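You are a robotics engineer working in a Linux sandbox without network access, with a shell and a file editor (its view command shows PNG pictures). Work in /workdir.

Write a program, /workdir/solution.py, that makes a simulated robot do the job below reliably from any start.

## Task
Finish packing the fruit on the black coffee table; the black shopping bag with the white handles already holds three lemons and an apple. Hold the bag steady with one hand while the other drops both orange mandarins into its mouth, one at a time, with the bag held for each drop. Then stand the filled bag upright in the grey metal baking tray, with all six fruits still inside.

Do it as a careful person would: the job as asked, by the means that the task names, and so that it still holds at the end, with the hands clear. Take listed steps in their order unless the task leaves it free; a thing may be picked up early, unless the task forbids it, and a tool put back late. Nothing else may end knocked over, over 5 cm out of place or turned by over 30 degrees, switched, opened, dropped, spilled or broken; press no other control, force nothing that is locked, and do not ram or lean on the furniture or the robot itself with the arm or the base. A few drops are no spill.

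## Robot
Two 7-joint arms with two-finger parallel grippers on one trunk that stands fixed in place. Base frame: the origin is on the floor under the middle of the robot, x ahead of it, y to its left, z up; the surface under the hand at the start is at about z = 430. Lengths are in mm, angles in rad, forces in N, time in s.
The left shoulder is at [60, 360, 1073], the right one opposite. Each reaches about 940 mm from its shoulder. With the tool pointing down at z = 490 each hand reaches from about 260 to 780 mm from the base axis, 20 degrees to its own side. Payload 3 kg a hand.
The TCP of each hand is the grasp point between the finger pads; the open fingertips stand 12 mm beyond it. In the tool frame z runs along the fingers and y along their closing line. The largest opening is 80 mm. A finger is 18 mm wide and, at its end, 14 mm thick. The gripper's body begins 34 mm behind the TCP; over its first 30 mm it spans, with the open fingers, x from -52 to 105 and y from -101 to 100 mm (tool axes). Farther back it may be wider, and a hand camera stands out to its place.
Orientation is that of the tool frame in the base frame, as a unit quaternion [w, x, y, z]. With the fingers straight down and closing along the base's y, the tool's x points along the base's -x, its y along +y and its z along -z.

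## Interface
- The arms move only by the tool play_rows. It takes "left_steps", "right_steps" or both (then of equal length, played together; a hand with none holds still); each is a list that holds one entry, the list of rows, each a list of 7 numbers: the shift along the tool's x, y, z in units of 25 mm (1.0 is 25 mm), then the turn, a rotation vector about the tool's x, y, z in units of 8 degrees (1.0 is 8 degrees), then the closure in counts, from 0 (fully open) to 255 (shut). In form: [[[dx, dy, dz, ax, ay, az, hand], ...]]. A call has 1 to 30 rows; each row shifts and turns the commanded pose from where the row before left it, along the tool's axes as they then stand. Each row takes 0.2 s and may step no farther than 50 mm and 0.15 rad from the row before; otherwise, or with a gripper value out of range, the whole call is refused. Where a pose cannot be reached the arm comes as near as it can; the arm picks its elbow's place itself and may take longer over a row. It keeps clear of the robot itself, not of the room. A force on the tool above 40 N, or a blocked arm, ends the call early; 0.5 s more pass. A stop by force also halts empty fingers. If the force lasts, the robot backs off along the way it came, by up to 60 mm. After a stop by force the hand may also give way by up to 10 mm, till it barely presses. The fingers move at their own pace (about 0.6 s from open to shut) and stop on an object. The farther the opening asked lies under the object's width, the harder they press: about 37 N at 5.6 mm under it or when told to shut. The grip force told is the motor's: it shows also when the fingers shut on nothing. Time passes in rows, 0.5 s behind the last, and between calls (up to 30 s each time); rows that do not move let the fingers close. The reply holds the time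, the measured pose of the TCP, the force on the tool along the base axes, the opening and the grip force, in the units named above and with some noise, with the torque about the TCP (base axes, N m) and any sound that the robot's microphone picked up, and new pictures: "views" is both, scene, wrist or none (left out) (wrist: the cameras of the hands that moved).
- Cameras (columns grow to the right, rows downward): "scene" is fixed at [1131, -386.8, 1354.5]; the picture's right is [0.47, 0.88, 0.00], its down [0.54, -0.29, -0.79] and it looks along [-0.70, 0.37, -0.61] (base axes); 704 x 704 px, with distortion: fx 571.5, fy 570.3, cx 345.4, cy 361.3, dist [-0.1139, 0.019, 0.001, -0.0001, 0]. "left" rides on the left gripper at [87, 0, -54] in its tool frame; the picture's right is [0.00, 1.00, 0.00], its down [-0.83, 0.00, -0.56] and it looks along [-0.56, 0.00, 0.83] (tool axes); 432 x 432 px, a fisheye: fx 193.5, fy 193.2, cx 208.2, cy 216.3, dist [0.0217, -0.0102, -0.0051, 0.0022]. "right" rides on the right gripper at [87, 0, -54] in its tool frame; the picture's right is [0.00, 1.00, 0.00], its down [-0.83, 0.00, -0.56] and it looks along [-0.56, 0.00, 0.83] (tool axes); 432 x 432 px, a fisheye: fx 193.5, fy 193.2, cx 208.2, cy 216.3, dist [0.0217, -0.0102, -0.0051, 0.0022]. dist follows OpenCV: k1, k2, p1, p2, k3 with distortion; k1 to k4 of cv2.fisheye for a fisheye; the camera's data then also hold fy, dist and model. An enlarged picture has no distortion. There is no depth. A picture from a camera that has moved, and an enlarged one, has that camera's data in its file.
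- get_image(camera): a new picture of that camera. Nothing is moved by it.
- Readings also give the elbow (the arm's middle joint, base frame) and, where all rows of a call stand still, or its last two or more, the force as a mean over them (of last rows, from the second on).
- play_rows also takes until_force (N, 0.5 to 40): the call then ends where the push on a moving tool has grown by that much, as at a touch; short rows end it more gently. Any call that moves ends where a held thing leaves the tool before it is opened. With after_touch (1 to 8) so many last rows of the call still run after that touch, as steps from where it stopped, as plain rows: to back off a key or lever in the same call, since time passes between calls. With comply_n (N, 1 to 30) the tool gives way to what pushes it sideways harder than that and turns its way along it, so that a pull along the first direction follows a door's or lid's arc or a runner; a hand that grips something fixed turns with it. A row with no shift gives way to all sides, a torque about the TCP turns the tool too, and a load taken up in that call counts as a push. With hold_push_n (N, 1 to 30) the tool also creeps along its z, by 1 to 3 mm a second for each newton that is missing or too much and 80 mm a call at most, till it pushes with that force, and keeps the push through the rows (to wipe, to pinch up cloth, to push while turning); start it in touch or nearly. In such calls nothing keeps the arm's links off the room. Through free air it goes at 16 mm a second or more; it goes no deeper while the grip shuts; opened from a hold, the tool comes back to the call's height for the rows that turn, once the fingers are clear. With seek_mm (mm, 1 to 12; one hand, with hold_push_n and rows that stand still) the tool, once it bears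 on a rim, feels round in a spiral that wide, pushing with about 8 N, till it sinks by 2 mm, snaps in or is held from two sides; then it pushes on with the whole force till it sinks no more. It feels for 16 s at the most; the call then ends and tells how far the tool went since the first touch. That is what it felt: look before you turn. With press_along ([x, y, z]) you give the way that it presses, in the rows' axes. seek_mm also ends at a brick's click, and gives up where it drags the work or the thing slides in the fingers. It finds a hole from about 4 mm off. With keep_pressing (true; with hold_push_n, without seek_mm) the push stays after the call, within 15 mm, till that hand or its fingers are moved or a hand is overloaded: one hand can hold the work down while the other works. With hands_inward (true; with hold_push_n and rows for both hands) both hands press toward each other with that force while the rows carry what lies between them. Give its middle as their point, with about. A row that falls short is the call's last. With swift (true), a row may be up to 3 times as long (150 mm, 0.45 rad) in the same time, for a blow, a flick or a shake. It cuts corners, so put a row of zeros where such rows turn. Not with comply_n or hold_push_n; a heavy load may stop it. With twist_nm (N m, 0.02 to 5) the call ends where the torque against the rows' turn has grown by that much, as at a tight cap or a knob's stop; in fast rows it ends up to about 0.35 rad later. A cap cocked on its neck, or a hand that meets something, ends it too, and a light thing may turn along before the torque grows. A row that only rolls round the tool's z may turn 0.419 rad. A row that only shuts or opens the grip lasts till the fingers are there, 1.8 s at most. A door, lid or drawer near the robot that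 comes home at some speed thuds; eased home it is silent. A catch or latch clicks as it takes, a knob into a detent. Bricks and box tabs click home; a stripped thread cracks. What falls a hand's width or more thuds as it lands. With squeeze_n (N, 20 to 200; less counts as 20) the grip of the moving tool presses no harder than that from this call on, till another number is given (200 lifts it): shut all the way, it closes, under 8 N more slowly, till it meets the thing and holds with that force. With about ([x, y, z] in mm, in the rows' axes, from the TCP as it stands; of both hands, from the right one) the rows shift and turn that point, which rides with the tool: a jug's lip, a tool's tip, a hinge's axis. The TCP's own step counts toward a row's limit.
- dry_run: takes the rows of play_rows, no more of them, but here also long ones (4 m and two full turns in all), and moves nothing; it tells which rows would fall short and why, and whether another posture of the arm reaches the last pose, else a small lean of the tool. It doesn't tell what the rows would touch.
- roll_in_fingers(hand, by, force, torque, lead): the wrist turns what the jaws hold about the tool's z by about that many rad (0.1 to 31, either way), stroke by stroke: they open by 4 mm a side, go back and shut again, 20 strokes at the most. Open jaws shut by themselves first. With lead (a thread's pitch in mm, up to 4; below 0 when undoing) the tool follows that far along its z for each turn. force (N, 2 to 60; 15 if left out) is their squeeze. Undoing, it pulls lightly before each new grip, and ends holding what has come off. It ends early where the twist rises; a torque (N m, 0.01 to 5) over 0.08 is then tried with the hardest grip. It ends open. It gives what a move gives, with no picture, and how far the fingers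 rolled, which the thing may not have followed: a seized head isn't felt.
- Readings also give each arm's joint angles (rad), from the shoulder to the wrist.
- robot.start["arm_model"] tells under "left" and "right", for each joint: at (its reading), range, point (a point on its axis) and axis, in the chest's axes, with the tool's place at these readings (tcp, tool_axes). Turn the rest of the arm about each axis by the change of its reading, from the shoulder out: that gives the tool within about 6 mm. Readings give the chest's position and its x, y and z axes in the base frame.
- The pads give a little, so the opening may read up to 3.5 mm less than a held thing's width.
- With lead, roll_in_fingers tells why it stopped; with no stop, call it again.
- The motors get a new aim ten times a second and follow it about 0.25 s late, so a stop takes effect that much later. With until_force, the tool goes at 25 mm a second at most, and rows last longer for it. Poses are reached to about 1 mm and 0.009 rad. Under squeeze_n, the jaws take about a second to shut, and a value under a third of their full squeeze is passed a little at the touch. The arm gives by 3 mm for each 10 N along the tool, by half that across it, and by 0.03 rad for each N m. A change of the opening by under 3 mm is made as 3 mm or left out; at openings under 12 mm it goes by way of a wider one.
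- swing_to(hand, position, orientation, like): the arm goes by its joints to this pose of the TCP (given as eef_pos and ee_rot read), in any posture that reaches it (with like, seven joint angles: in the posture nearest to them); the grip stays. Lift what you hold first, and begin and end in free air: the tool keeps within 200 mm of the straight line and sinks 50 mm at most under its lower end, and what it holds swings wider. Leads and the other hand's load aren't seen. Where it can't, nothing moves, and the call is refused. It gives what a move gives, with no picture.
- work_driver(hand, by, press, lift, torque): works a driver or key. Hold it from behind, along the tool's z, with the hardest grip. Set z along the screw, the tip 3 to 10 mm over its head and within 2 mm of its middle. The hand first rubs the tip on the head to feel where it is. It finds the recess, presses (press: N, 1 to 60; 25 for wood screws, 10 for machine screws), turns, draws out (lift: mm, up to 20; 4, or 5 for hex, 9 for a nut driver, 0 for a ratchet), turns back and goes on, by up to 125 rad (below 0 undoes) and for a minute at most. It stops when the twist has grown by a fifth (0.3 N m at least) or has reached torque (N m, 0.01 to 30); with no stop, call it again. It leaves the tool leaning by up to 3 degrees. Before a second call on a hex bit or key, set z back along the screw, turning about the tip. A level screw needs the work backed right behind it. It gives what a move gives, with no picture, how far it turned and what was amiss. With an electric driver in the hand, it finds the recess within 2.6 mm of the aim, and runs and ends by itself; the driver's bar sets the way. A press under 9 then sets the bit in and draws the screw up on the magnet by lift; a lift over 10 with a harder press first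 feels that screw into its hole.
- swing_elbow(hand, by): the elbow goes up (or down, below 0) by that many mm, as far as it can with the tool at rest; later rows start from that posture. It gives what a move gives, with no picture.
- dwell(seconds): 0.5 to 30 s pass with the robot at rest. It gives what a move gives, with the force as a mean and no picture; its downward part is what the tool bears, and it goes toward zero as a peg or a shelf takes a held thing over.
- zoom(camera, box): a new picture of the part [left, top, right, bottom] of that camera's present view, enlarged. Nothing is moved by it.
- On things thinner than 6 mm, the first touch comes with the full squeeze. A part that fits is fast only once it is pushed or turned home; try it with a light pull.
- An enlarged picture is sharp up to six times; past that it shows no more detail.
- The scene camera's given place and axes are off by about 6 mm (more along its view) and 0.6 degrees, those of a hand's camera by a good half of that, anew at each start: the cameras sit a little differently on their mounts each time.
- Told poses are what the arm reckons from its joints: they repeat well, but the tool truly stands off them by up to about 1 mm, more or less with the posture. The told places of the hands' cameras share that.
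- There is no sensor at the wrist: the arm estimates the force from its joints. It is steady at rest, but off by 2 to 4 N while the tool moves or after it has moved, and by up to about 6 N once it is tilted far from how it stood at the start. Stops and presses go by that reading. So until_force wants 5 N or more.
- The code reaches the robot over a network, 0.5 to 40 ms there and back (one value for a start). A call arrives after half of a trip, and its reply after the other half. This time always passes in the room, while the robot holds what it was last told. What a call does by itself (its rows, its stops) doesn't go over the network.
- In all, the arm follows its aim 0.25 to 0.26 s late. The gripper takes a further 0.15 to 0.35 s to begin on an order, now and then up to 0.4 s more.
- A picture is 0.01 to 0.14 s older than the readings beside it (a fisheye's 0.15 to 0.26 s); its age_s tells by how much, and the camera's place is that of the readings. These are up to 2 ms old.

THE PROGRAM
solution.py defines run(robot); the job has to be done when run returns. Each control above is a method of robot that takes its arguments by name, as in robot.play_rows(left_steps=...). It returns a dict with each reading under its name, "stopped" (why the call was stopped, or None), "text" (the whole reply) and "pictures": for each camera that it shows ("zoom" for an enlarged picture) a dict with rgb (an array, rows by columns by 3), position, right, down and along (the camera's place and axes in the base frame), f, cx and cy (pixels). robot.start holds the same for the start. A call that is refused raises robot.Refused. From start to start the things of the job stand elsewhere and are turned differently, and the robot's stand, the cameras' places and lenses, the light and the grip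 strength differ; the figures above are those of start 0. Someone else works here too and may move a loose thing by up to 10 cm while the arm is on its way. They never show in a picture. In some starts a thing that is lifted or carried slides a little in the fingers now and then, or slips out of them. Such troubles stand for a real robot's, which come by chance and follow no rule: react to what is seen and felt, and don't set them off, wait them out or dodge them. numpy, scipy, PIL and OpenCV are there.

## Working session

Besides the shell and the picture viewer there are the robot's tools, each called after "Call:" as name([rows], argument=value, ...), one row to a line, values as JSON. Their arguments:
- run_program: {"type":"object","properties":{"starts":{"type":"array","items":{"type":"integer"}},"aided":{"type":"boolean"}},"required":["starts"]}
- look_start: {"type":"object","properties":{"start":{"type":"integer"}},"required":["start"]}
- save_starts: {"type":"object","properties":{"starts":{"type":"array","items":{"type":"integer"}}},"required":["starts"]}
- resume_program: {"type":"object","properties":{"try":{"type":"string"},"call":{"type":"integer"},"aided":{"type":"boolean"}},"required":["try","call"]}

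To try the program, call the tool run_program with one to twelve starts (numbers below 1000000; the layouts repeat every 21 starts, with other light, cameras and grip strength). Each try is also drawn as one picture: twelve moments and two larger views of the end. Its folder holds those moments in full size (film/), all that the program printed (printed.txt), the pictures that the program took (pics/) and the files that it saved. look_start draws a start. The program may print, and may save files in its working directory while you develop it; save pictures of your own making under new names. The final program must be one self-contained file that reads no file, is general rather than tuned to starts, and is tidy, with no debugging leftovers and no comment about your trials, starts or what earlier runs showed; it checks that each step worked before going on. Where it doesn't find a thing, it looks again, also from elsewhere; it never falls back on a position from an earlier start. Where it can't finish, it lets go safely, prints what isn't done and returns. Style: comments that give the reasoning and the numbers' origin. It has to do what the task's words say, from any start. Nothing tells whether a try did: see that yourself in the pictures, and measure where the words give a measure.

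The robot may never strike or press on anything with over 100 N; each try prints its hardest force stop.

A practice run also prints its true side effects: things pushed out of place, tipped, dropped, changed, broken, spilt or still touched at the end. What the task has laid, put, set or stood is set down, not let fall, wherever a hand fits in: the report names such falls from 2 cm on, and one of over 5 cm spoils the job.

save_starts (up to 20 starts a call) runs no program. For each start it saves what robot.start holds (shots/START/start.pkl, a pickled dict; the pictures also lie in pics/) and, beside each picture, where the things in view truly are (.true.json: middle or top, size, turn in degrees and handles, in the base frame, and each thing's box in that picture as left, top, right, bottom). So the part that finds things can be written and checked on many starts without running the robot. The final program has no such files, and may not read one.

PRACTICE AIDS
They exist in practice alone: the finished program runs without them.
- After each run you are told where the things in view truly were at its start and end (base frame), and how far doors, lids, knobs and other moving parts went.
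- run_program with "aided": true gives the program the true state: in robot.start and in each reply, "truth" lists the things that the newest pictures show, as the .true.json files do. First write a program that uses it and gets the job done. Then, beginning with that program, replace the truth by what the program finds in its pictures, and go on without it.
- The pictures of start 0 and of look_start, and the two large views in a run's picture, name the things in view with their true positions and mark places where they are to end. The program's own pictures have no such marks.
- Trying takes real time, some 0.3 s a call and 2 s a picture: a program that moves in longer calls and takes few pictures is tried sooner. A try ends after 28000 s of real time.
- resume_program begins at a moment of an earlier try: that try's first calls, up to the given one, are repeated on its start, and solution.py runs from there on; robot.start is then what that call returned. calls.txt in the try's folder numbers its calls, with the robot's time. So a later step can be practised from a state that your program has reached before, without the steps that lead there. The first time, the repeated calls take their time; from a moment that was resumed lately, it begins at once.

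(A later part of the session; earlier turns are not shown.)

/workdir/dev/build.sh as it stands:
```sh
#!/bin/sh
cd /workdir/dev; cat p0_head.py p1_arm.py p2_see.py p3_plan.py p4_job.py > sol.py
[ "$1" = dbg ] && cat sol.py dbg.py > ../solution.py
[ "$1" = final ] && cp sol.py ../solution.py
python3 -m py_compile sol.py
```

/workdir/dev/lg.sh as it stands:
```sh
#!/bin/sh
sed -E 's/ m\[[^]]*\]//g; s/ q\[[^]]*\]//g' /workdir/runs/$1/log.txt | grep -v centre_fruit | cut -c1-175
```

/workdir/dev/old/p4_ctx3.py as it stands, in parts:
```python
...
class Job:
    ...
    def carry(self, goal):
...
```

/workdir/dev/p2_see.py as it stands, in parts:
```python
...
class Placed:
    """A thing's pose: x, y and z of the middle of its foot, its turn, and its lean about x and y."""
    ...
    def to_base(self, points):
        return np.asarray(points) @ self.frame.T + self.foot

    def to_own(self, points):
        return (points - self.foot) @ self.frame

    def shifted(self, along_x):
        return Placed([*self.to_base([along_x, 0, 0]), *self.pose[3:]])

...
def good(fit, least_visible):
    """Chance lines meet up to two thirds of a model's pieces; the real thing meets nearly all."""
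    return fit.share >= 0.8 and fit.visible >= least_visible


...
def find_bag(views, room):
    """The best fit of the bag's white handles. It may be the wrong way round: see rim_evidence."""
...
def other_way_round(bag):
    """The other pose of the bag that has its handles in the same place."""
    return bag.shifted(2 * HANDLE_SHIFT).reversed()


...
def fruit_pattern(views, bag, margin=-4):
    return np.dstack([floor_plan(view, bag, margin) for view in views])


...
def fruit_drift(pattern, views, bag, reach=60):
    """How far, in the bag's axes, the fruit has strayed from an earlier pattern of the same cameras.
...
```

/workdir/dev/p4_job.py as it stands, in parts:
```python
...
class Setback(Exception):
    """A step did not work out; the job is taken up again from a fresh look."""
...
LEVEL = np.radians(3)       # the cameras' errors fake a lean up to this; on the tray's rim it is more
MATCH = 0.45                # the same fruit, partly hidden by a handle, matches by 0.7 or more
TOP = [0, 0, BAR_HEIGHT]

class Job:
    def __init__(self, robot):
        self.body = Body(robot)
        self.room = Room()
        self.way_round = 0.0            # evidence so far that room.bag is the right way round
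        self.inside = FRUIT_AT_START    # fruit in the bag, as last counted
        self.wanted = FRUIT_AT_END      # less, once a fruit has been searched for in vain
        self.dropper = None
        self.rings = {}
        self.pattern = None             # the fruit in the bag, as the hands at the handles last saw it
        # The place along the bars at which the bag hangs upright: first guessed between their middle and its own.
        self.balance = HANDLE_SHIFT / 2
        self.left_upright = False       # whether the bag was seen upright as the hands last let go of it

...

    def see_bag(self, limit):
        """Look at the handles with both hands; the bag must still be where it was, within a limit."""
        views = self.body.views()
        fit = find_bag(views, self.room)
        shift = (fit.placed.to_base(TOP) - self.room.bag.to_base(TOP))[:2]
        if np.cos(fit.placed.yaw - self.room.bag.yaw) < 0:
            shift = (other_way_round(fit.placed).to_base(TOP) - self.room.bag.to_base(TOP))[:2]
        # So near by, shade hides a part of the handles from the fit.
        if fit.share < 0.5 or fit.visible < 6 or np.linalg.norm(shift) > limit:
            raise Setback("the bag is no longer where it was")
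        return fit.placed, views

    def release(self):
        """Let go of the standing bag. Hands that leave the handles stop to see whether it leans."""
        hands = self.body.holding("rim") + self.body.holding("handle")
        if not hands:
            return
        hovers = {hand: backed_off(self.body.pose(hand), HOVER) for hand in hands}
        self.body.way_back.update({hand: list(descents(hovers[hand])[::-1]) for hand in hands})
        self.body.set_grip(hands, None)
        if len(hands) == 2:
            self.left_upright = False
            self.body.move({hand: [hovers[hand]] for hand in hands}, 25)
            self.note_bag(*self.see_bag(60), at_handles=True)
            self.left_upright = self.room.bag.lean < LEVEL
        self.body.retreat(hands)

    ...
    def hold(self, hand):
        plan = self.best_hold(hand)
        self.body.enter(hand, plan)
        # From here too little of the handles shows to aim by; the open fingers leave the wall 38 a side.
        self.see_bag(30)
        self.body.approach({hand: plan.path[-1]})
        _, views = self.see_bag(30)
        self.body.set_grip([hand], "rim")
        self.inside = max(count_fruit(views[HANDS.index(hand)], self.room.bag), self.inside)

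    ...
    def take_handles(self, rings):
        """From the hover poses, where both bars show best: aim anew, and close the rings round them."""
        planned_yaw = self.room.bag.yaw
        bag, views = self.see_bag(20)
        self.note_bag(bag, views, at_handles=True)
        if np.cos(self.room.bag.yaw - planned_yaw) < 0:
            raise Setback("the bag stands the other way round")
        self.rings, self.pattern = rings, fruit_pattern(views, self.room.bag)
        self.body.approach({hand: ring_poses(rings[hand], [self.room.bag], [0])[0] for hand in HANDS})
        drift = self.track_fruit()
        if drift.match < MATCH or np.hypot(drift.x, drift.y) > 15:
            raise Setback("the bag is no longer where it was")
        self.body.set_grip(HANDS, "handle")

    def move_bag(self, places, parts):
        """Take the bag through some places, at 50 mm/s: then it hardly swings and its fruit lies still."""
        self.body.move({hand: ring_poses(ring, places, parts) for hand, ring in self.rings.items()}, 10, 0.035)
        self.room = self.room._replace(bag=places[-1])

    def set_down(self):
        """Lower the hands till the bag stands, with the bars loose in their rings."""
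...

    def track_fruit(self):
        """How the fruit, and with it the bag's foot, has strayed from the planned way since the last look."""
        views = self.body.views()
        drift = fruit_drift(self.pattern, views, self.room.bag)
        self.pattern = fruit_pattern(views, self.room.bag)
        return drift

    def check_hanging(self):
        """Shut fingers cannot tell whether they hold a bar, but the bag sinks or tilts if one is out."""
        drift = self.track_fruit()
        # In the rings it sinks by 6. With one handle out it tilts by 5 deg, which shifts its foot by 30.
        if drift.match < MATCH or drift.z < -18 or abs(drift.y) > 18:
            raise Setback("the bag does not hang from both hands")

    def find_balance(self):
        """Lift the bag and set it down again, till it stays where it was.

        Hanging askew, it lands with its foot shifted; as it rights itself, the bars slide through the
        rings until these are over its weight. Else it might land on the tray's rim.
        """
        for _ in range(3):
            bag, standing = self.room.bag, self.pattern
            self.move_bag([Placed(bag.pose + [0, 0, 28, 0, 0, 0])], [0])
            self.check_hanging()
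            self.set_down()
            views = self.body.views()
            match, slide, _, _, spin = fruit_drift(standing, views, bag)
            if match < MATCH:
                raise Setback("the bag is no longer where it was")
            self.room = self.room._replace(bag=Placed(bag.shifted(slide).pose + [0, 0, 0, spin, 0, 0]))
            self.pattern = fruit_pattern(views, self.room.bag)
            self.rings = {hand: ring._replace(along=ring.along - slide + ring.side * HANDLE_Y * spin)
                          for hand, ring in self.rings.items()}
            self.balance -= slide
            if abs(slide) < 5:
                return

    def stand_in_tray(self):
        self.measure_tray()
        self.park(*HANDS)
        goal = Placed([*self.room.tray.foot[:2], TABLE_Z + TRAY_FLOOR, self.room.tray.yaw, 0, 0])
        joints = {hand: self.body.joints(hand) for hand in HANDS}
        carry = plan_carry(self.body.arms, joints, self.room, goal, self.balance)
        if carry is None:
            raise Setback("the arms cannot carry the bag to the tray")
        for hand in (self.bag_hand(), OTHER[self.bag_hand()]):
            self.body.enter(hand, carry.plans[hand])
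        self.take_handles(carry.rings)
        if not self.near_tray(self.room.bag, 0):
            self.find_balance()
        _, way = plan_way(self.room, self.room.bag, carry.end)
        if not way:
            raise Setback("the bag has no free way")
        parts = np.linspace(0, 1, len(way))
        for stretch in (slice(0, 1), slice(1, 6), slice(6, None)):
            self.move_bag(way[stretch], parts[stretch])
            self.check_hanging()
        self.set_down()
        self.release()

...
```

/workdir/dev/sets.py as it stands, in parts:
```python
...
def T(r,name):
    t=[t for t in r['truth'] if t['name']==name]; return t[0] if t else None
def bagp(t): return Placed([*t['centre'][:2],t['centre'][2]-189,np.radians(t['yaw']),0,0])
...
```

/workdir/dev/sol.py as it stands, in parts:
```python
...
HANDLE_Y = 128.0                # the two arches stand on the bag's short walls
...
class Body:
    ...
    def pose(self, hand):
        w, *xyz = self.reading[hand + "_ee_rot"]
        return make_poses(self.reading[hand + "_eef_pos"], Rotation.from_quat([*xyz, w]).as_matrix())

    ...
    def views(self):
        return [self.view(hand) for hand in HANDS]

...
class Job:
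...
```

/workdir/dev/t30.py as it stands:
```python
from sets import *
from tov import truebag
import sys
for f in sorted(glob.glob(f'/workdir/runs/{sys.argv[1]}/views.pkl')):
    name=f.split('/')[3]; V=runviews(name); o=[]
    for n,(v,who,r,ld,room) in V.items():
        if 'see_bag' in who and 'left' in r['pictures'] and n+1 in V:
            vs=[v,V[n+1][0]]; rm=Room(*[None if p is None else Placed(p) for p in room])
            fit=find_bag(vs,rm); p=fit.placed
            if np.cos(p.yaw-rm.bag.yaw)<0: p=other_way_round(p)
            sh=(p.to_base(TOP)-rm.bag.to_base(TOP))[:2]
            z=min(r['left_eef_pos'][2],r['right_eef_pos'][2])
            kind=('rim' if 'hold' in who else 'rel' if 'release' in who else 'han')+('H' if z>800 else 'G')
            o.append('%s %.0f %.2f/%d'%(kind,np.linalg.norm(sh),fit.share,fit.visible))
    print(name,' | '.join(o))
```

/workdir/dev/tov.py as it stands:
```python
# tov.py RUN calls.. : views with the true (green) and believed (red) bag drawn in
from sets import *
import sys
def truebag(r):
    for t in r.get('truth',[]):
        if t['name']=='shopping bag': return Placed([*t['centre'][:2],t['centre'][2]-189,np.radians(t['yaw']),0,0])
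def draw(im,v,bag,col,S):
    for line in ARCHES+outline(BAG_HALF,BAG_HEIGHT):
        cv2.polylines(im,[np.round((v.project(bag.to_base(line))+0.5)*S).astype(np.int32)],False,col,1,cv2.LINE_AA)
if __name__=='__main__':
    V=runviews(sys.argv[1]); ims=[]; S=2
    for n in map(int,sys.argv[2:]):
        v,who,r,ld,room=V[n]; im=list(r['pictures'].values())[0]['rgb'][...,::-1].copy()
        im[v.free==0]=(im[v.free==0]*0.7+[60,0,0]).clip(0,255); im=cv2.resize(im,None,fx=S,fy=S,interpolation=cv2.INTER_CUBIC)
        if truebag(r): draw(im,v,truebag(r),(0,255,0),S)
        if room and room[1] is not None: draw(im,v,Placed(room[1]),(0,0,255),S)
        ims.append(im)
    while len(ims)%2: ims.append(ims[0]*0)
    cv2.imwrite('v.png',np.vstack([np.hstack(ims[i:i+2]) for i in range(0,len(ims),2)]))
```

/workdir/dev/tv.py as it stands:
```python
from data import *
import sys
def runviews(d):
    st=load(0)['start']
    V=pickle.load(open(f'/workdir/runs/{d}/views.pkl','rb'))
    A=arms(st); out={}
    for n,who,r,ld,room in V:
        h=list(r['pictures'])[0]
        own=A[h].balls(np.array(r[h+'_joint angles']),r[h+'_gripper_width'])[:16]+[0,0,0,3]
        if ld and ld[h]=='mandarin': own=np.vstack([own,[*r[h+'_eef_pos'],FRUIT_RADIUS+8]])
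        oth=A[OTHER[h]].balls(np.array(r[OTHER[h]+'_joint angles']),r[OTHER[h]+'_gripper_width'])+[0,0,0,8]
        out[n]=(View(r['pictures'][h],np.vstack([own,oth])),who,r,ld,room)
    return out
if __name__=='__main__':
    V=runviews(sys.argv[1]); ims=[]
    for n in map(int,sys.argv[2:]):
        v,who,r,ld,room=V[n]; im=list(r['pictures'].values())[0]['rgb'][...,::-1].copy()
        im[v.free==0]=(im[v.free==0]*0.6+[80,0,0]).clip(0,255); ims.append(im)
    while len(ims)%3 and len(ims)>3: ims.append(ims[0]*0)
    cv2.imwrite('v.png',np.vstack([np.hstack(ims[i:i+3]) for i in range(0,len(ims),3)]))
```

```bash
cd /workdir/dev; for s in 51 54 53; do echo == $s; ./lg.sh 019_start$s | grep -E "SETBACK|find_bag|note_bag|find_tray|drift|plan_carry|track_f.*left|see_bag.*left|balance.*left" | sed -E 's/get_i view<views<//; s/<(advance|stand_in_tray|pack)[a-z_<]*//g; s/ b\[.*//' | cut -c1-130 | tail -n +4; done | cut -c1-150 | head -120
```

```text
== 51
7 t17 see_bag<hold  left s[486, 230, 619, 0, 0]
     find_bag ([479.9, 226.6, 441.0, 8.1, 5.8], 0.25, 20)
SETBACK the bag is no longer where it was
     find_bag ([478.9, 230.1, 423.7, -0.2, 1.1], 1.0, 24)
     note_bag ([483.5, 234.3, 430.0, -0.2, 0.0], 12.0, [531.8, -209.5, 431.3, 0.2, 0.0])
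     find_tray ([532.1, -207.2, 431.2, 0.4, 0.0], 1.0, 40)
15 t34 see_bag<hold  left s[486, 230, 619, 0, 0]
     find_bag ([503.3, 253.8, 437.2, 3.2, 5.6], 0.8, 20)
19 t39 see_bag<hold  left s[486, 230, 619, 0, 0]
     find_bag ([484.7, 234.5, 430.8, -0.5, 0.3], 0.93, 14)
     find_bag ([478.7, 229.2, 423.8, -0.2, 0.8], 1.0, 24)
     note_bag ([480.2, 233.4, 430.0, -0.3, 0.0], 18.8, [531.8, -209.5, 431.3, 0.2, 0.0])
     find_tray ([532.5, -207.2, 431.0, 0.4, 0.0], 0.95, 40)
     find_bag ([485.7, 236.6, 424.3, -0.5, 0.7], 1.0, 24)
     note_bag ([482.9, 234.1, 430.0, -0.4, 0.0], 27.8, [531.8, -209.5, 431.3, 0.2, 0.0])
     find_tray ([538.2, -206.8, 427.7, 0.5, 0.0], 0.97, 40)
     plan_carry (3.8, [538.2, -206.8, 434.0, 0.5, 0.0], [[1.0, 4.5, 0.0, 30.0, 30.0, 0.0], [-1.0, 4.5, 0.0, 15.0, 30.0, 0.0]])
77 t153 see_bag<take_handles<stand_in_tra  left s[483, 230, 619, 0, 0]
     find_bag ([488.1, 244.9, 428.1, 0.5, 1.8], 0.96, 24)
     note_bag ([482.8, 234.3, 430.0, 0.2, 0.0], 32.9, [538.2, -206.8, 427.7, 0.5, 0.0])
81 t158 track_fruit<take_handles<stand_in  left s[483, 230, 619, 0, 0]
     fruit_drift [0.84, 2.0, 0.0, 0.0, 1.0]
85 t166 track_fruit<check_hanging<find_ba  left s[487, 233, 640, 0, 2]
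     fruit_drift [0.93, 6.0, 8.0, -5.0, -1.0]
88 t170 find_balance  left s[488, 234, 619, 0, 0]
     fruit_drift [0.92, 4.0, 6.0, 0.0, 0.0]
91 t172 track_fruit<check_hanging<stand_i  left s[490, 234, 645, 0, 1]
     fruit_drift [0.98, 8.0, 0.0, -10.0, 0.0]
94 t179 track_fruit<check_hanging<stand_i  left s[519, 13, 647, 0, 1]
     fruit_drift [0.95, 0.0, 0.0, 0.0, 0.0]
97 t186 track_fruit<check_hanging<stand_i  left s[543, -207, 647, 0, 1]
     fruit_drift [0.96, 0.0, -2.0, -5.0, 0.0]
102 t194 see_bag<release  left s[543, -203, 623, 2, 0]
     find_bag ([551.1, -200.9, 433.7, 2.2, 1.4], 0.96, 24)
     note_bag ([543.3, -199.3, 434.0, 2.4, 0.0], 34.4, [538.2, -206.8, 427.7, 0.5, 0.0])
     find_bag ([545.3, -195.7, 431.7, 2.2, 0.6], 0.96, 24)
== 54
7 t17 see_bag<hold  left s[440, 224, 619, 0, 0]
     find_bag ([429.9, 205.5, 436.9, -1.4, 3.6], 1.0, 19)
11 t22 see_bag<hold  left s[440, 224, 619, 0, 0]
     find_bag ([432.5, 222.4, 432.8, 1.2, 1.7], 1.0, 13)
     find_bag ([429.6, 206.3, 430.2, 0.1, 3.0], 0.92, 24)
     note_bag ([432.0, 222.9, 430.0, -0.1, 0.0], 12.7, [560.4, -293.0, 430.8, -83.7, 0.0])
     find_tray ([560.0, -293.3, 431.3, -83.9, 0.0], 0.75, 40)
     find_bag ([435.8, 223.1, 431.9, -0.5, 0.1], 1.0, 24)
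     note_bag ([435.4, 223.1, 430.0, -0.5, 0.0], 21.3, [560.4, -293.0, 430.8, -83.7, 0.0])
     find_tray ([571.8, -294.3, 441.4, -84.1, 0.0], 1.0, 40)
     plan_carry (5.8, [571.8, -294.3, 434.0, 95.9, 0.0], [[1.0, 4.5, 1.0, 0.0, 30.0, 9.0], [-1.0, 4.5, 0.0, 30.0, 15.0, 0.0]])
68 t151 see_bag<take_handles<stand_in_tra  left s[436, 224, 619, 0, 0]
     find_bag ([448.6, 237.8, 431.9, -0.8, 2.5], 1.0, 24)
     note_bag ([439.4, 228.3, 430.0, -0.9, 0.0], 27.2, [571.8, -294.3, 441.4, -84.1, 0.0])
72 t156 track_fruit<take_handles<stand_in  left s[436, 224, 619, 0, 0]
     fruit_drift [0.81, 0.0, -2.0, 0.0, 0.0]
76 t164 track_fruit<check_hanging<find_ba  left s[433, 225, 641, 0, 1]
     fruit_drift [0.96, -12.0, 2.0, -5.0, 0.0]
79 t167 find_balance  left s[434, 224, 619, 1, 0]
     fruit_drift [0.94, -2.0, 0.0, 0.0, 1.0]
82 t170 track_fruit<check_hanging<stand_i  left s[434, 225, 646, 1, 0]
     fruit_drift [0.93, 0.0, 0.0, -5.0, 1.0]
86 t179 track_fruit<check_hanging<stand_i  left s[498, -44, 647, 49, 3]
     fruit_drift [0.9, -12.0, -2.0, 0.0, 1.0]
90 t189 track_fruit<check_hanging<stand_i  left s[573, -307, 647, 97, 2]
     fruit_drift [0.88, 2.0, 2.0, 0.0, -1.0]
95 t196 see_bag<release  left s[570, -307, 623, 95, 0]
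     find_bag ([575.3, -308.4, 430.0, 94.0, 0.9], 0.88, 24)
     note_bag ([568.7, -305.7, 434.0, 94.1, 0.0], 29.6, [571.8, -294.3, 441.4, -84.1, 0.0])
     find_bag ([573.8, -297.4, 441.7, 95.0, 1.6], 0.96, 24)
== 53
7 t16 see_bag<hold  left s[504, 180, 619, 0, 0]
     find_bag ([511.7, 173.7, 430.9, -2.2, 1.0], 0.81, 21)
11 t21 see_bag<hold  left s[504, 180, 619, 0, 0]
     find_bag ([501.3, 184.3, 433.7, -0.5, 0.6], 0.94, 18)
     find_bag ([500.0, 178.9, 433.0, 0.4, 0.4], 1.0, 24)
     note_bag ([498.3, 178.2, 430.0, 0.2, 0.0], 10.1, [549.1, -263.5, 431.9, -0.2, 0.0])
     find_tray ([548.8, -263.3, 432.0, -0.0, 0.0], 0.78, 40)
     find_bag ([508.3, 180.9, 432.3, -0.1, 1.9], 1.0, 24)
     note_bag ([498.0, 179.1, 430.0, 0.0, 0.0], 19.5, [549.1, -263.5, 431.9, -0.2, 0.0])
     find_tray ([557.1, -259.7, 432.9, -0.0, 0.0], 1.0, 40)
     plan_carry (3.8, [557.1, -259.7, 434.0, -0.0, 0.0], [[1.0, 4.5, 0.0, 15.0, 30.0, 0.0], [-1.0, 4.5, 0.0, 15.0, 30.0, 0.0]])
69 t131 see_bag<take_handles<stand_in_tra  left s[501, 180, 619, 0, 0]
     find_bag ([507.6, 184.6, 430.2, 0.5, 2.0], 0.92, 24)
     note_bag ([498.2, 178.8, 430.0, 0.2, 0.0], 24.7, [557.1, -259.7, 432.9, -0.0, 0.0])
73 t136 track_fruit<take_handles<stand_in  left s[501, 180, 619, 0, 0]
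     fruit_drift [0.89, 0.0, 0.0, 0.0, 0.0]
77 t142 track_fruit<check_hanging<find_ba  left s[509, 180, 640, 0, 3]
     fruit_drift [0.98, 20.0, -2.0, -10.0, 0.0]
80 t145 find_balance  left s[508, 178, 619, 0, 0]
     fruit_drift [0.94, 8.0, -4.0, 0.0, -1.0]
83 t148 track_fruit<check_hanging<find_ba  left s[510, 179, 640, 0, 1]
     fruit_drift [0.98, 4.0, 0.0, -10.0, 0.0]
86 t151 find_balance  left s[510, 178, 619, -1, 0]
     fruit_drift [0.98, 2.0, 0.0, 0.0, -1.0]
89 t154 track_fruit<check_hanging<stand_i  left s[513, 180, 645, -1, 1]
     fruit_drift [0.97, 4.0, 2.0, -5.0, 0.0]
92 t161 track_fruit<check_hanging<stand_i  left s[537, -42, 647, 0, 1]
     fruit_drift [0.93, 0.0, -4.0, 5.0, 0.0]
95 t168 track_fruit<check_hanging<stand_i  left s[562, -260, 646, 2, 1]
     fruit_drift [0.92, 0.0, 0.0, 0.0, 0.0]
100 t175 see_bag<release  left s[563, -257, 623, 2, 0]
     find_bag ([567.1, -254.3, 433.0, 2.5, 1.6], 0.96, 24)
     note_bag ([559.0, -258.5, 434.0, 2.4, 0.0], 28.9, [557.1, -259.7, 432.9, -0.0, 0.0])
     find_bag ([566.3, -255.6, 433.2, 2.4, 0.9], 1.0, 24)
```

View /workdir/runs/019_start56/film.png

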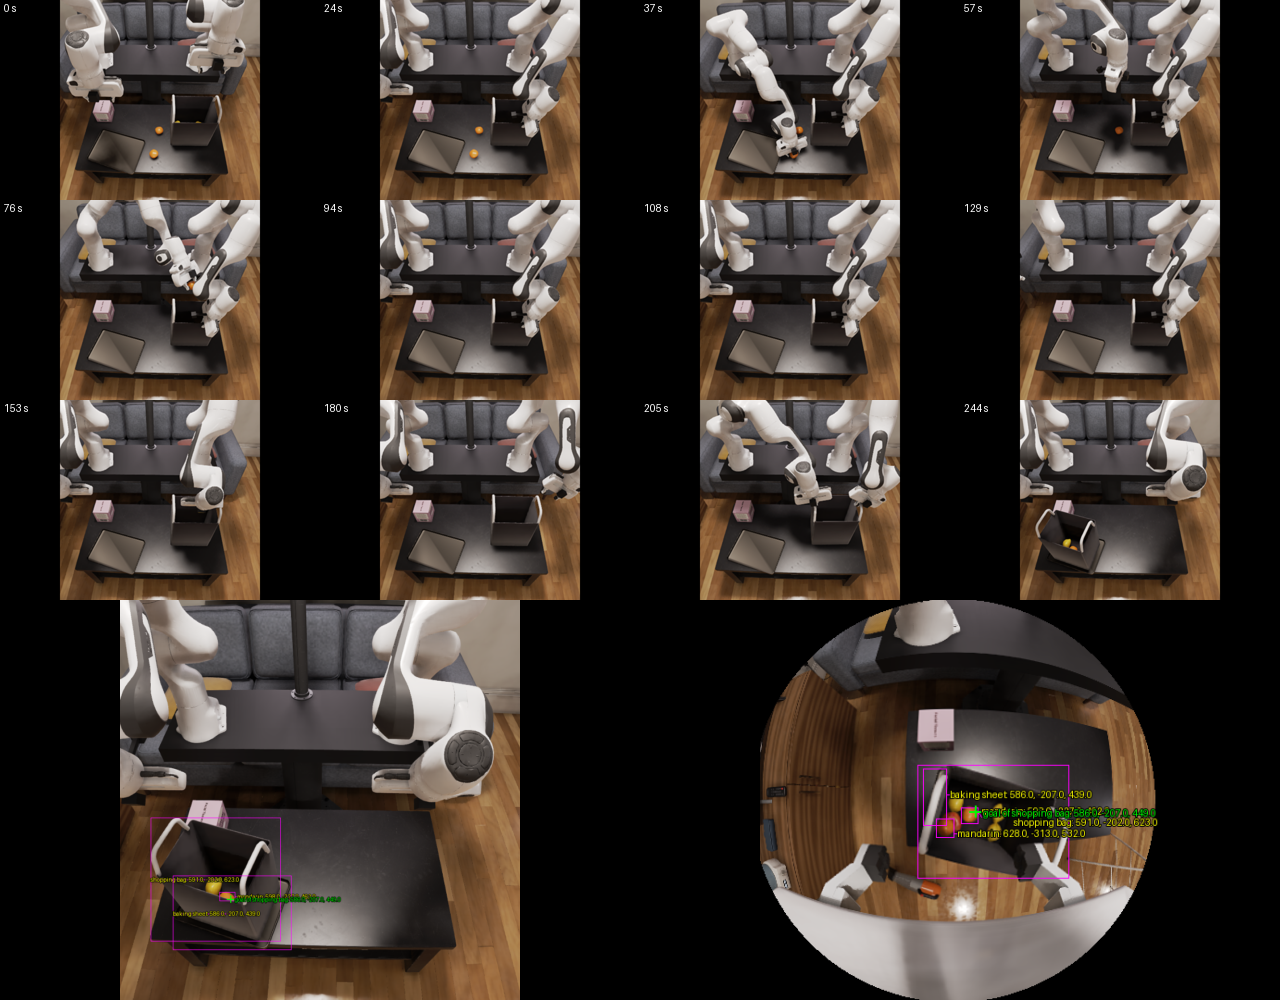

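```bash
cd /workdir/dev && python3 tov.py 019_start51 7 8 && python3 t30.py '019_start*'; cat > t39.py <<'E'
from sets import *
import sys
for f in sorted(glob.glob(f'/workdir/runs/{sys.argv[1]}/views.pkl')):
    name=f.split('/')[3]; V=runviews(name); seq=[]
    for n,(v,who,r,ld,room) in V.items():
        if ('sight' in who or 'track_f' in who or 'find_bal' in who) and 'left' in r['pictures'] and n+1 in V: seq.append((who,[v,V[n+1][0]],Placed(room[1]),r))
    if len(seq)<4: continue
    (_,v0,_,r0),*rest=seq[-4:]; b0=Placed([*rest[0][2].foot[:2],430,rest[0][2].yaw,0,0])
    off=b0.to_own(bagp(T(r0,'shopping bag')).foot)[0]
    st=pat=fruit_pattern(v0,b0); cum=0
    for who,vs,b,r in rest:
        d=fruit_drift(pat,vs,b); cum+=d.x; pat=fruit_pattern(vs,b)
    d=fruit_drift(st,vs,b); end=[T(r,'shopping bag') for n,(v,who,r,ld,room) in V.items() if T(r,'shopping bag')][-1]
    print(name,'belief %.0f chain %.0f direct %.0f (%.2f) landed %.0f'%(off,cum,d.x,d.match,b.to_own(bagp(end).foot)[0]-off),flush=True)
E
(python3 t39.py '019_start*' > o1.txt & python3 t39.py '01[68]_start*' > o2.txt; wait); cat o1.txt o2.txt
```

```text
019_start42 rimH 5 0.90/20 | rimG 3 1.00/15 | hanH 3 1.00/24 | relH 5 0.96/24
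019_start43 rimH 9 0.90/21 | rimG 6 1.00/18 | hanH 4 1.00/24 | relH 5 0.96/24
019_start45 rimH 1 1.00/23 | rimG 4 1.00/18 | hanH 2 1.00/24 | relH 4 1.00/24
019_start51 rimH 46 0.25/20 | rimH 11 0.80/20 | rimG 2 0.93/14 | hanH 1 0.96/24 | relH 8 0.96/24
019_start53 rimH 9 0.81/21 | rimG 2 0.94/18 | hanH 2 0.92/24 | relH 1 0.96/24
019_start54 rimH 8 1.00/19 | rimG 11 1.00/13 | hanH 5 1.00/24 | relH 14 0.88/24
019_start56 rimH 4 1.00/20 | rimG 8 1.00/12 | hanH 2 1.00/24 | relH 6 1.00/24
019_start62 rimH 4 1.00/19 | rimG 12 1.00/13 | hanH 8 0.96/24 | relH 5 1.00/24
019_start42 belief 2 chain 0 direct -2 (0.87) landed -3
019_start43 belief 2 chain 2 direct 4 (0.90) landed 2
019_start45 belief -3 chain 6 direct 8 (0.86) landed 6
019_start51 belief 1 chain 8 direct 8 (0.93) landed 4
019_start53 belief 2 chain 4 direct 6 (0.85) landed 4
019_start54 belief -3 chain -10 direct -12 (0.78) landed -9
019_start56 belief 1 chain 0 direct -2 (0.91) landed -0
019_start62 belief 5 chain -8 direct -8 (0.86) landed -4
016_start19 belief 2 chain 8 direct 8 (0.66) landed -1
016_start28 belief -1 chain -8 direct -10 (0.91) landed -6
016_start29 belief -2 chain 16 direct 16 (0.73) landed 4
016_start38 belief 3 chain -8 direct -8 (0.89) landed -7
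016_start39 belief -3 chain -6 direct -6 (0.68) landed -4
018_start25 belief -11 chain 4 direct 4 (0.91) landed 3
018_start26 belief 6 chain -10 direct -10 (0.71) landed -5
018_start27 belief -3 chain -6 direct -6 (0.75) landed -2
018_start31 belief -3 chain -4 direct -4 (0.88) landed -2
018_start34 belief -3 chain 2 direct 4 (0.84) landed -0
018_start36 belief 4 chain -6 direct -8 (0.74) landed -6
018_start37 belief -2 chain 0 direct 0 (0.91) landed -0
```

View /workdir/dev/v.png

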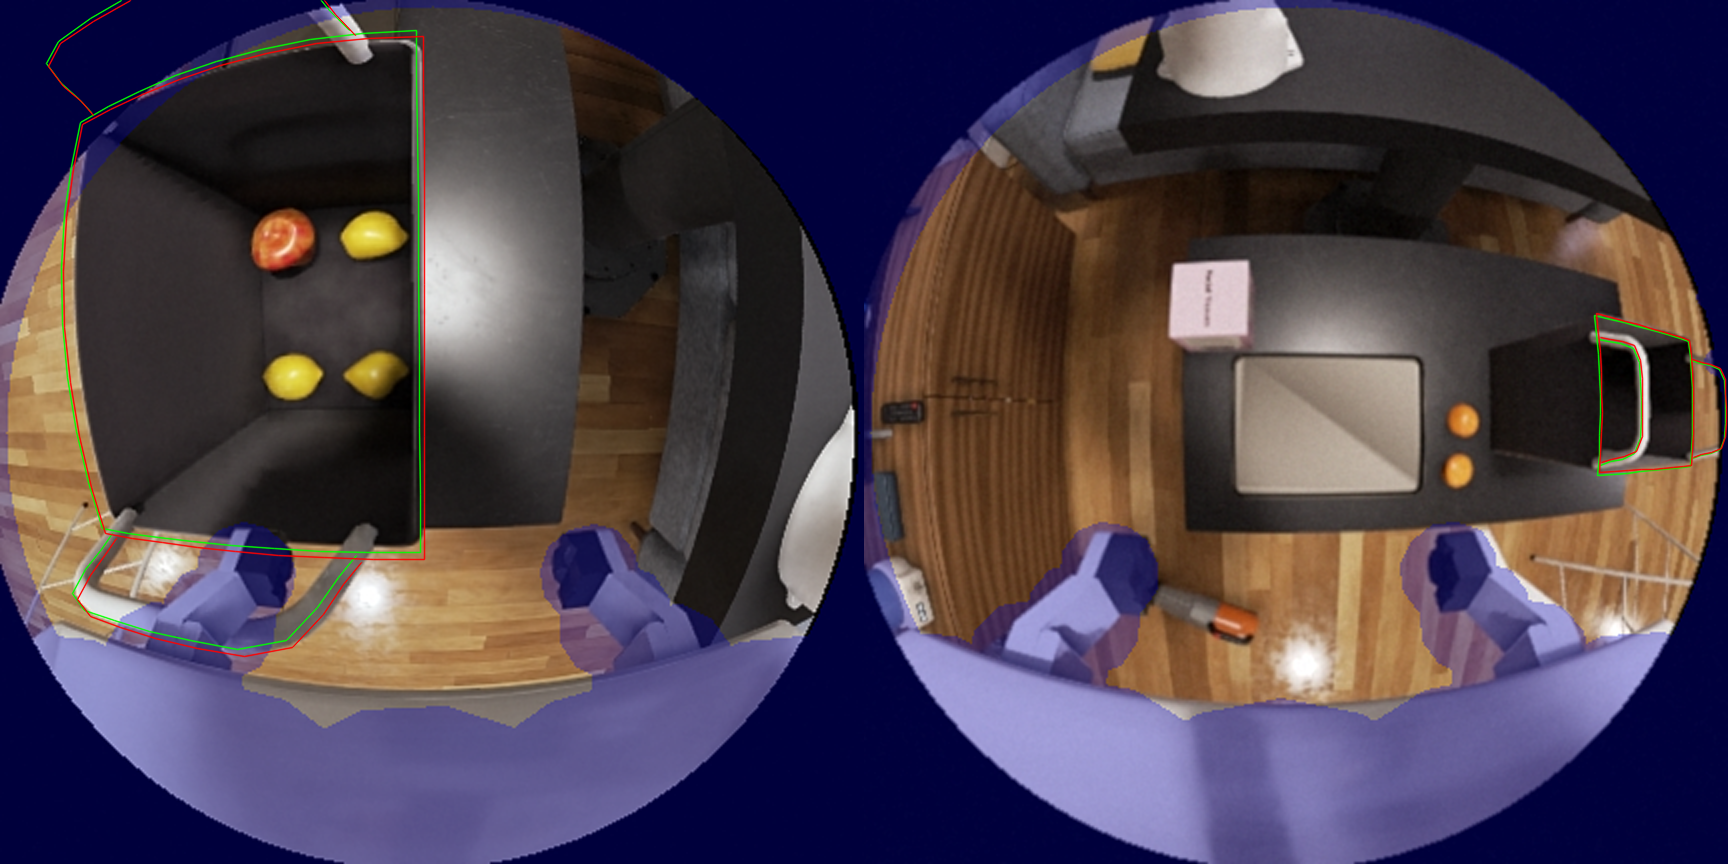

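```bash
cd /workdir/dev && cp p*.py old/ && cat > ed.py <<'E'
class Ed:
    def __init__(s,f): s.f=f; s.s=open(f).read()
    def rep(s,a,b,cnt=1):
        assert s.s.count(a)==cnt,(a,s.s.count(a)); s.s=s.s.replace(a,b)
    def between(s,a,b,new):
        i=s.s.index(a); j=s.s.index(b,i); s.s=s.s[:i]+new+s.s[j:]
    def save(s): open(s.f,'w').write(s.s)
E
python3 - <<'E'
from ed import Ed
e=Ed('p4_job.py')
e.between("    def see_bag(","    def release(",'''    def see_bag(self, limit, must_show=True):
        """Look at the handles with both hands; the bag must still be where it was, within a limit."""
        views = self.body.views()
        fit, before = find_bag(views, self.room), self.room.bag
        bag = fit.placed if np.cos(fit.placed.yaw - before.yaw) > 0 else other_way_round(fit.placed)
        elsewhere = np.linalg.norm((bag.to_base(TOP) - before.to_base(TOP))[:2]) > limit
        # So near by, shade hides a part of the handles from the fit.
        faint = fit.share < 0.5 or fit.visible < 6
        if (elsewhere or faint) and (must_show or good(fit, 14)):
            raise Setback("the bag is no longer where it was")
        return bag, views

''')
e.rep('''        # From here too little of the handles shows to aim by; the open fingers leave the wall 38 a side.
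        self.see_bag(30)
''','''        # From here the fingers may hide the handles. They leave the wall 38 a side, and stop at a touch.
        self.see_bag(30, must_show=False)
''')
e.rep('''        drift = self.track_fruit()
        if drift.match < MATCH or np.hypot(drift.x, drift.y) > 15:
            raise''','''        if self.note_standing() > 15:
            raise''')
e.between("    def track_fruit(","    def stand_in_tray(",'''    def track_fruit(self):
        """Shut fingers cannot tell whether they hold a bar, but the fruit shows whether the bag has come along."""
        views = self.body.views()
        drift = fruit_drift(self.pattern, views, self.room.bag)
        # The same fruit, partly hidden by a handle, matches by two thirds or more. In the rings the bag sinks
        # by 6. With one handle out it tilts by 5 deg, which shifts its foot by 30.
        if drift.match < 0.35 or drift.z < -18 or abs(drift.y) > 18:
            raise Setback("the bag is not where the hands are")
        return drift, views

    def note_standing(self):
        """Take over how the standing bag has slid along its bars and turned under the hands. Gives the slide."""
        (_, slide, _, _, spin), views = self.track_fruit()
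        self.room = self.room._replace(bag=Placed(self.room.bag.shifted(slide).pose + [0, 0, 0, spin, 0, 0]))
        self.pattern = fruit_pattern(views, self.room.bag)
        self.rings = {hand: ring._replace(along=ring.along - slide + ring.side * HANDLE_Y * spin)
                      for hand, ring in self.rings.items()}
        return abs(slide)

    def hop(self, goal, part):
        """Lift the bag just clear of the tray's rim and set it down at a goal near by. Gives by how much it missed."""
        self.move_bag([Placed(place.pose + [0, 0, 28, 0, 0, 0]) for place in (self.room.bag, goal)], [part, part])
        self.track_fruit()
        self.set_down()
        return self.note_standing()

    def find_balance(self):
        """Lift the bag and set it down again, till it stays where it was.

        Hanging askew, it lands with its foot shifted; as it rights itself, the bars slide through the
        rings until these are over its weight. Else it might land on the tray's rim.
        """
        for _ in range(3):
            if self.hop(self.room.bag, 0) < 5:
                break
        self.balance = np.mean([ring.along for ring in self.rings.values()])

''')
e.rep('''            self.check_hanging()
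        self.set_down()
        self.release()
''','''            self.track_fruit()
        self.set_down()
        miss = self.note_standing()
        # The tray's floor leaves the bag 15 a side, and the places of both are known to about 4.
        for _ in range(2):
            if miss > 7:
                miss = self.hop(carry.end, 1)
        self.release()
''')
e.rep('''MATCH = 0.45                # the same fruit, partly hidden by a handle, matches by 0.7 or more
''','')
e.rep("as the hands at the handles last saw it","as the hands at the handles last saw it standing")
e.save()
E
./build.sh dbg; sed -n '/def stand_in_tray/,/def look_into/p' p4_job.py; ./lg.sh 019_start56 | grep -E "SETBACK|count_fruit|find_mand" | head -20
```

```text
    def stand_in_tray(self):
        self.measure_tray()
        self.park(*HANDS)
        goal = Placed([*self.room.tray.foot[:2], TABLE_Z + TRAY_FLOOR, self.room.tray.yaw, 0, 0])
        joints = {hand: self.body.joints(hand) for hand in HANDS}
        carry = plan_carry(self.body.arms, joints, self.room, goal, self.balance)
        if carry is None:
            raise Setback("the arms cannot carry the bag to the tray")
        for hand in (self.bag_hand(), OTHER[self.bag_hand()]):
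            self.body.enter(hand, carry.plans[hand])
        self.take_handles(carry.rings)
        if not self.near_tray(self.room.bag, 0):
            self.find_balance()
        _, way = plan_way(self.room, self.room.bag, carry.end)
        if not way:
            raise Setback("the bag has no free way")
        parts = np.linspace(0, 1, len(way))
        for stretch in (slice(0, 1), slice(1, 6), slice(6, None)):
            self.move_bag(way[stretch], parts[stretch])
            self.track_fruit()
        self.set_down()
        miss = self.note_standing()
        # The tray's floor leaves the bag 15 a side, and the places of both are known to about 4.
        for _ in range(2):
            if miss > 7:
                miss = self.hop(carry.end, 1)
        self.release()

    def look_into_bag(self, views):
     find_mandarins [[613.0, 48.0], [430.0, 74.0]]
     count_fruit 4
     count_fruit 5
     count_fruit 5
SETBACK the mandarin does not show in the bag
     find_mandarins []
     find_mandarins []
     find_mandarins []
     find_mandarins []
     find_mandarins []
     find_mandarins []
     find_mandarins []
     find_mandarins []
     find_mandarins []
     find_mandarins []
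     count_fruit 6
     find_mandarins []
     count_fruit 6
```

```bash
cd /workdir/dev && cat > inj.py <<'E'


# ---- dev: injected faults, keyed by layout (true bag place)
_run2 = run
def run(robot):
    t = [t for t in robot.start['truth'] if t['name'] == 'shopping bag'][0]
    faults = dict(FAULTS[tuple(int(round(v)) for v in t['centre'][:2])])
    def after(cls, name, key, fn, nth=1):
        f = getattr(cls, name); n = [0]
        def w(self, *a, **k):
            r = f(self, *a, **k); n[0] += 1
            if key in faults and n[0] == nth:
                print('INJECT', key, faults[key]); fn(self, faults[key], *a)
            return r
        setattr(cls, name, w)
    def tray(job, v): job.room = job.room._replace(tray=Placed([*job.room.tray.to_base([*v, 0]), *job.room.tray.pose[3:]]))
    def bag(job, v, *a): job.room = job.room._replace(bag=Placed(job.room.bag.pose + [*v, 0, 0, 0, 0]))
    def mand(job, v, *a): job.room = job.room._replace(mandarins=[m + [*v, 0] for m in job.room.mandarins])
    def let(job, hand):
        job.body.robot.play_rows(**{hand + '_steps': [[[0] * 7] * 4]})
    after(Job, 'measure_tray', 'tray', tray)
    after(Job, 'survey', 'bag', bag)
    after(Job, 'measure_tray', 'bag2', bag)
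    after(Job, 'hold', 'mand', mand)
    after(Job, 'pick', 'slip', lambda job, v, hand, m: let(job, hand))
    def ring(job, hand, *a):
        p = job.body.pose(hand); let(job, hand)
    f = Job.move_bag
    def mb(job, places, parts):
        if 'ring' in faults and len(places) == 5:
            hand = faults.pop('ring'); print('INJECT ring', hand); f(job, places[:2], parts[:2]); let(job, hand); return f(job, places[2:], parts[2:])
        return f(job, places, parts)
    Job.move_bag = mb
    _run2(robot)
FAULTS = {
    (491, 180): dict(tray=(55, 0), bag=(0, 70), mand=(45, -30)),
    (440, 243): dict(tray=(0, -85), slip=1),
    (440, 224): dict(ring='left', bag=(-60, 20)),
    (499, 180): dict(tray=(-30, 25), bag2=(50, -50)),
}
E
cat sol.py dbg.py inj.py > ../solution.py; python3 -m py_compile ../solution.py
```

```text
(no output)
```

Call:
run_program(starts=[3,20,12,1], aided=true)

```text
start 3: the program ran to its end; ended at 375 s after 240 calls; force stops 0; side effects: none; picture: runs/020_start3/film.png
truly, at the start (base frame, mm): shopping bag middle [491.0, 180.0, 619.0], turned 0.0 degrees; mandarin middle [585.0, -31.0, 454.0], turned -10.0 degrees; mandarin middle [348.0, -38.0, 454.0], turned -66.0 degrees; baking sheet middle [541.0, -260.0, 439.0], turned 90.0 degrees
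truly, at the end (base frame, mm): shopping bag middle [530.0, -263.0, 623.0], turned -1.0 degrees; mandarin middle [458.0, -247.0, 467.0], turned 87.0 degrees; mandarin middle [517.0, -219.0, 466.0], turned -177.0 degrees; baking sheet middle [541.0, -261.0, 439.0], turned 90.0 degrees
INJECT bag (0, 70)
Setback: the bag is no longer where it was
INJECT mand (45, -30)
Setback: the mandarin is no longer where it was
INJECT tray (55, 0)
Setback: the bag is not where the hands are
Setback: the tray is no longer where it was
Setback: stopped in row 15 (right hand): the force on the tool changed by as much as was asked; the commanded pose now lies on the row's line, as far along as the tool got
Done: the bag stands in the tray with all its fruit.

start 20: the program ran to its end; ended at 220 s after 130 calls; force stops 0; side effects: mandarin on the floor; picture: runs/020_start20/film.png
truly, at the start (base frame, mm): shopping bag middle [440.0, 243.0, 619.0], turned 0.0 degrees; mandarin middle [541.0, 54.0, 454.0], turned 94.0 degrees; mandarin middle [357.0, 57.0, 454.0], turned 11.0 degrees; baking sheet middle [490.0, -197.0, 439.0], turned 90.0 degrees
truly, at the end (base frame, mm): shopping bag middle [482.0, -278.0, 632.0], turned -2.0 degrees; mandarin middle [552.0, -259.0, 474.0], turned -51.0 degrees; baking sheet middle [490.0, -197.0, 439.0], turned 90.0 degrees
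INJECT slip 1
Setback: the right hand does not hold the mandarin
INJECT tray (0, -85)
Not confirmed: 5 of the 6 fruits show in the bag; one may hide another.

start 12: the program ran to its end; ended at 300 s after 193 calls; force stops 0; side effects: none; picture: runs/020_start12/film.png
truly, at the start (base frame, mm): shopping bag middle [440.0, 224.0, 619.0], turned 0.0 degrees; mandarin middle [557.0, -32.0, 454.0], turned 23.0 degrees; mandarin middle [343.0, 23.0, 454.0], turned 52.0 degrees; baking sheet middle [568.0, -295.0, 439.0], turned 6.0 degrees
truly, at the end (base frame, mm): shopping bag middle [578.0, -305.0, 623.0], turned 97.0 degrees; mandarin middle [528.0, -243.0, 466.0], turned 171.0 degrees; mandarin middle [578.0, -354.0, 466.0], turned 83.0 degrees; baking sheet middle [568.0, -295.0, 439.0], turned 6.0 degrees
INJECT bag (-60, 20)
Setback: the bag is no longer where it was
INJECT ring left
Setback: the bag is not where the hands are
Setback: it found no way there; nothing moved
Setback: it found no way there; nothing moved
Setback: it found no way there; nothing moved
Setback: it found no way there; nothing moved
Setback: it found no way there; nothing moved
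Setback: it found no way there; nothing moved
Setback: it found no way there; nothing moved
Setback: it found no way there; nothing moved
Not done: the bag has not been seen to stand upright in the tray.

start 1: the program ran to its end; ended at 232 s after 132 calls; force stops 0; side effects: none; picture: runs/020_start1/film.png
truly, at the start (base frame, mm): shopping bag middle [499.0, 180.0, 619.0], turned 0.0 degrees; mandarin middle [529.0, -72.0, 454.0], turned 129.0 degrees; mandarin middle [413.0, -24.0, 454.0], turned 95.0 degrees; baking sheet middle [603.0, -350.0, 439.0], turned 97.0 degrees
truly, at the end (base frame, mm): shopping bag middle [611.0, -351.0, 623.0], turned 9.0 degrees; mandarin middle [538.0, -336.0, 466.0], turned -97.0 degrees; mandarin middle [592.0, -331.0, 465.0], turned 52.0 degrees; baking sheet middle [603.0, -350.0, 439.0], turned 97.0 degrees
INJECT tray (-30, 25)
INJECT bag2 (50, -50)
Setback: the bag is no longer where it was
Done: the bag stands in the tray with all its fruit.
```

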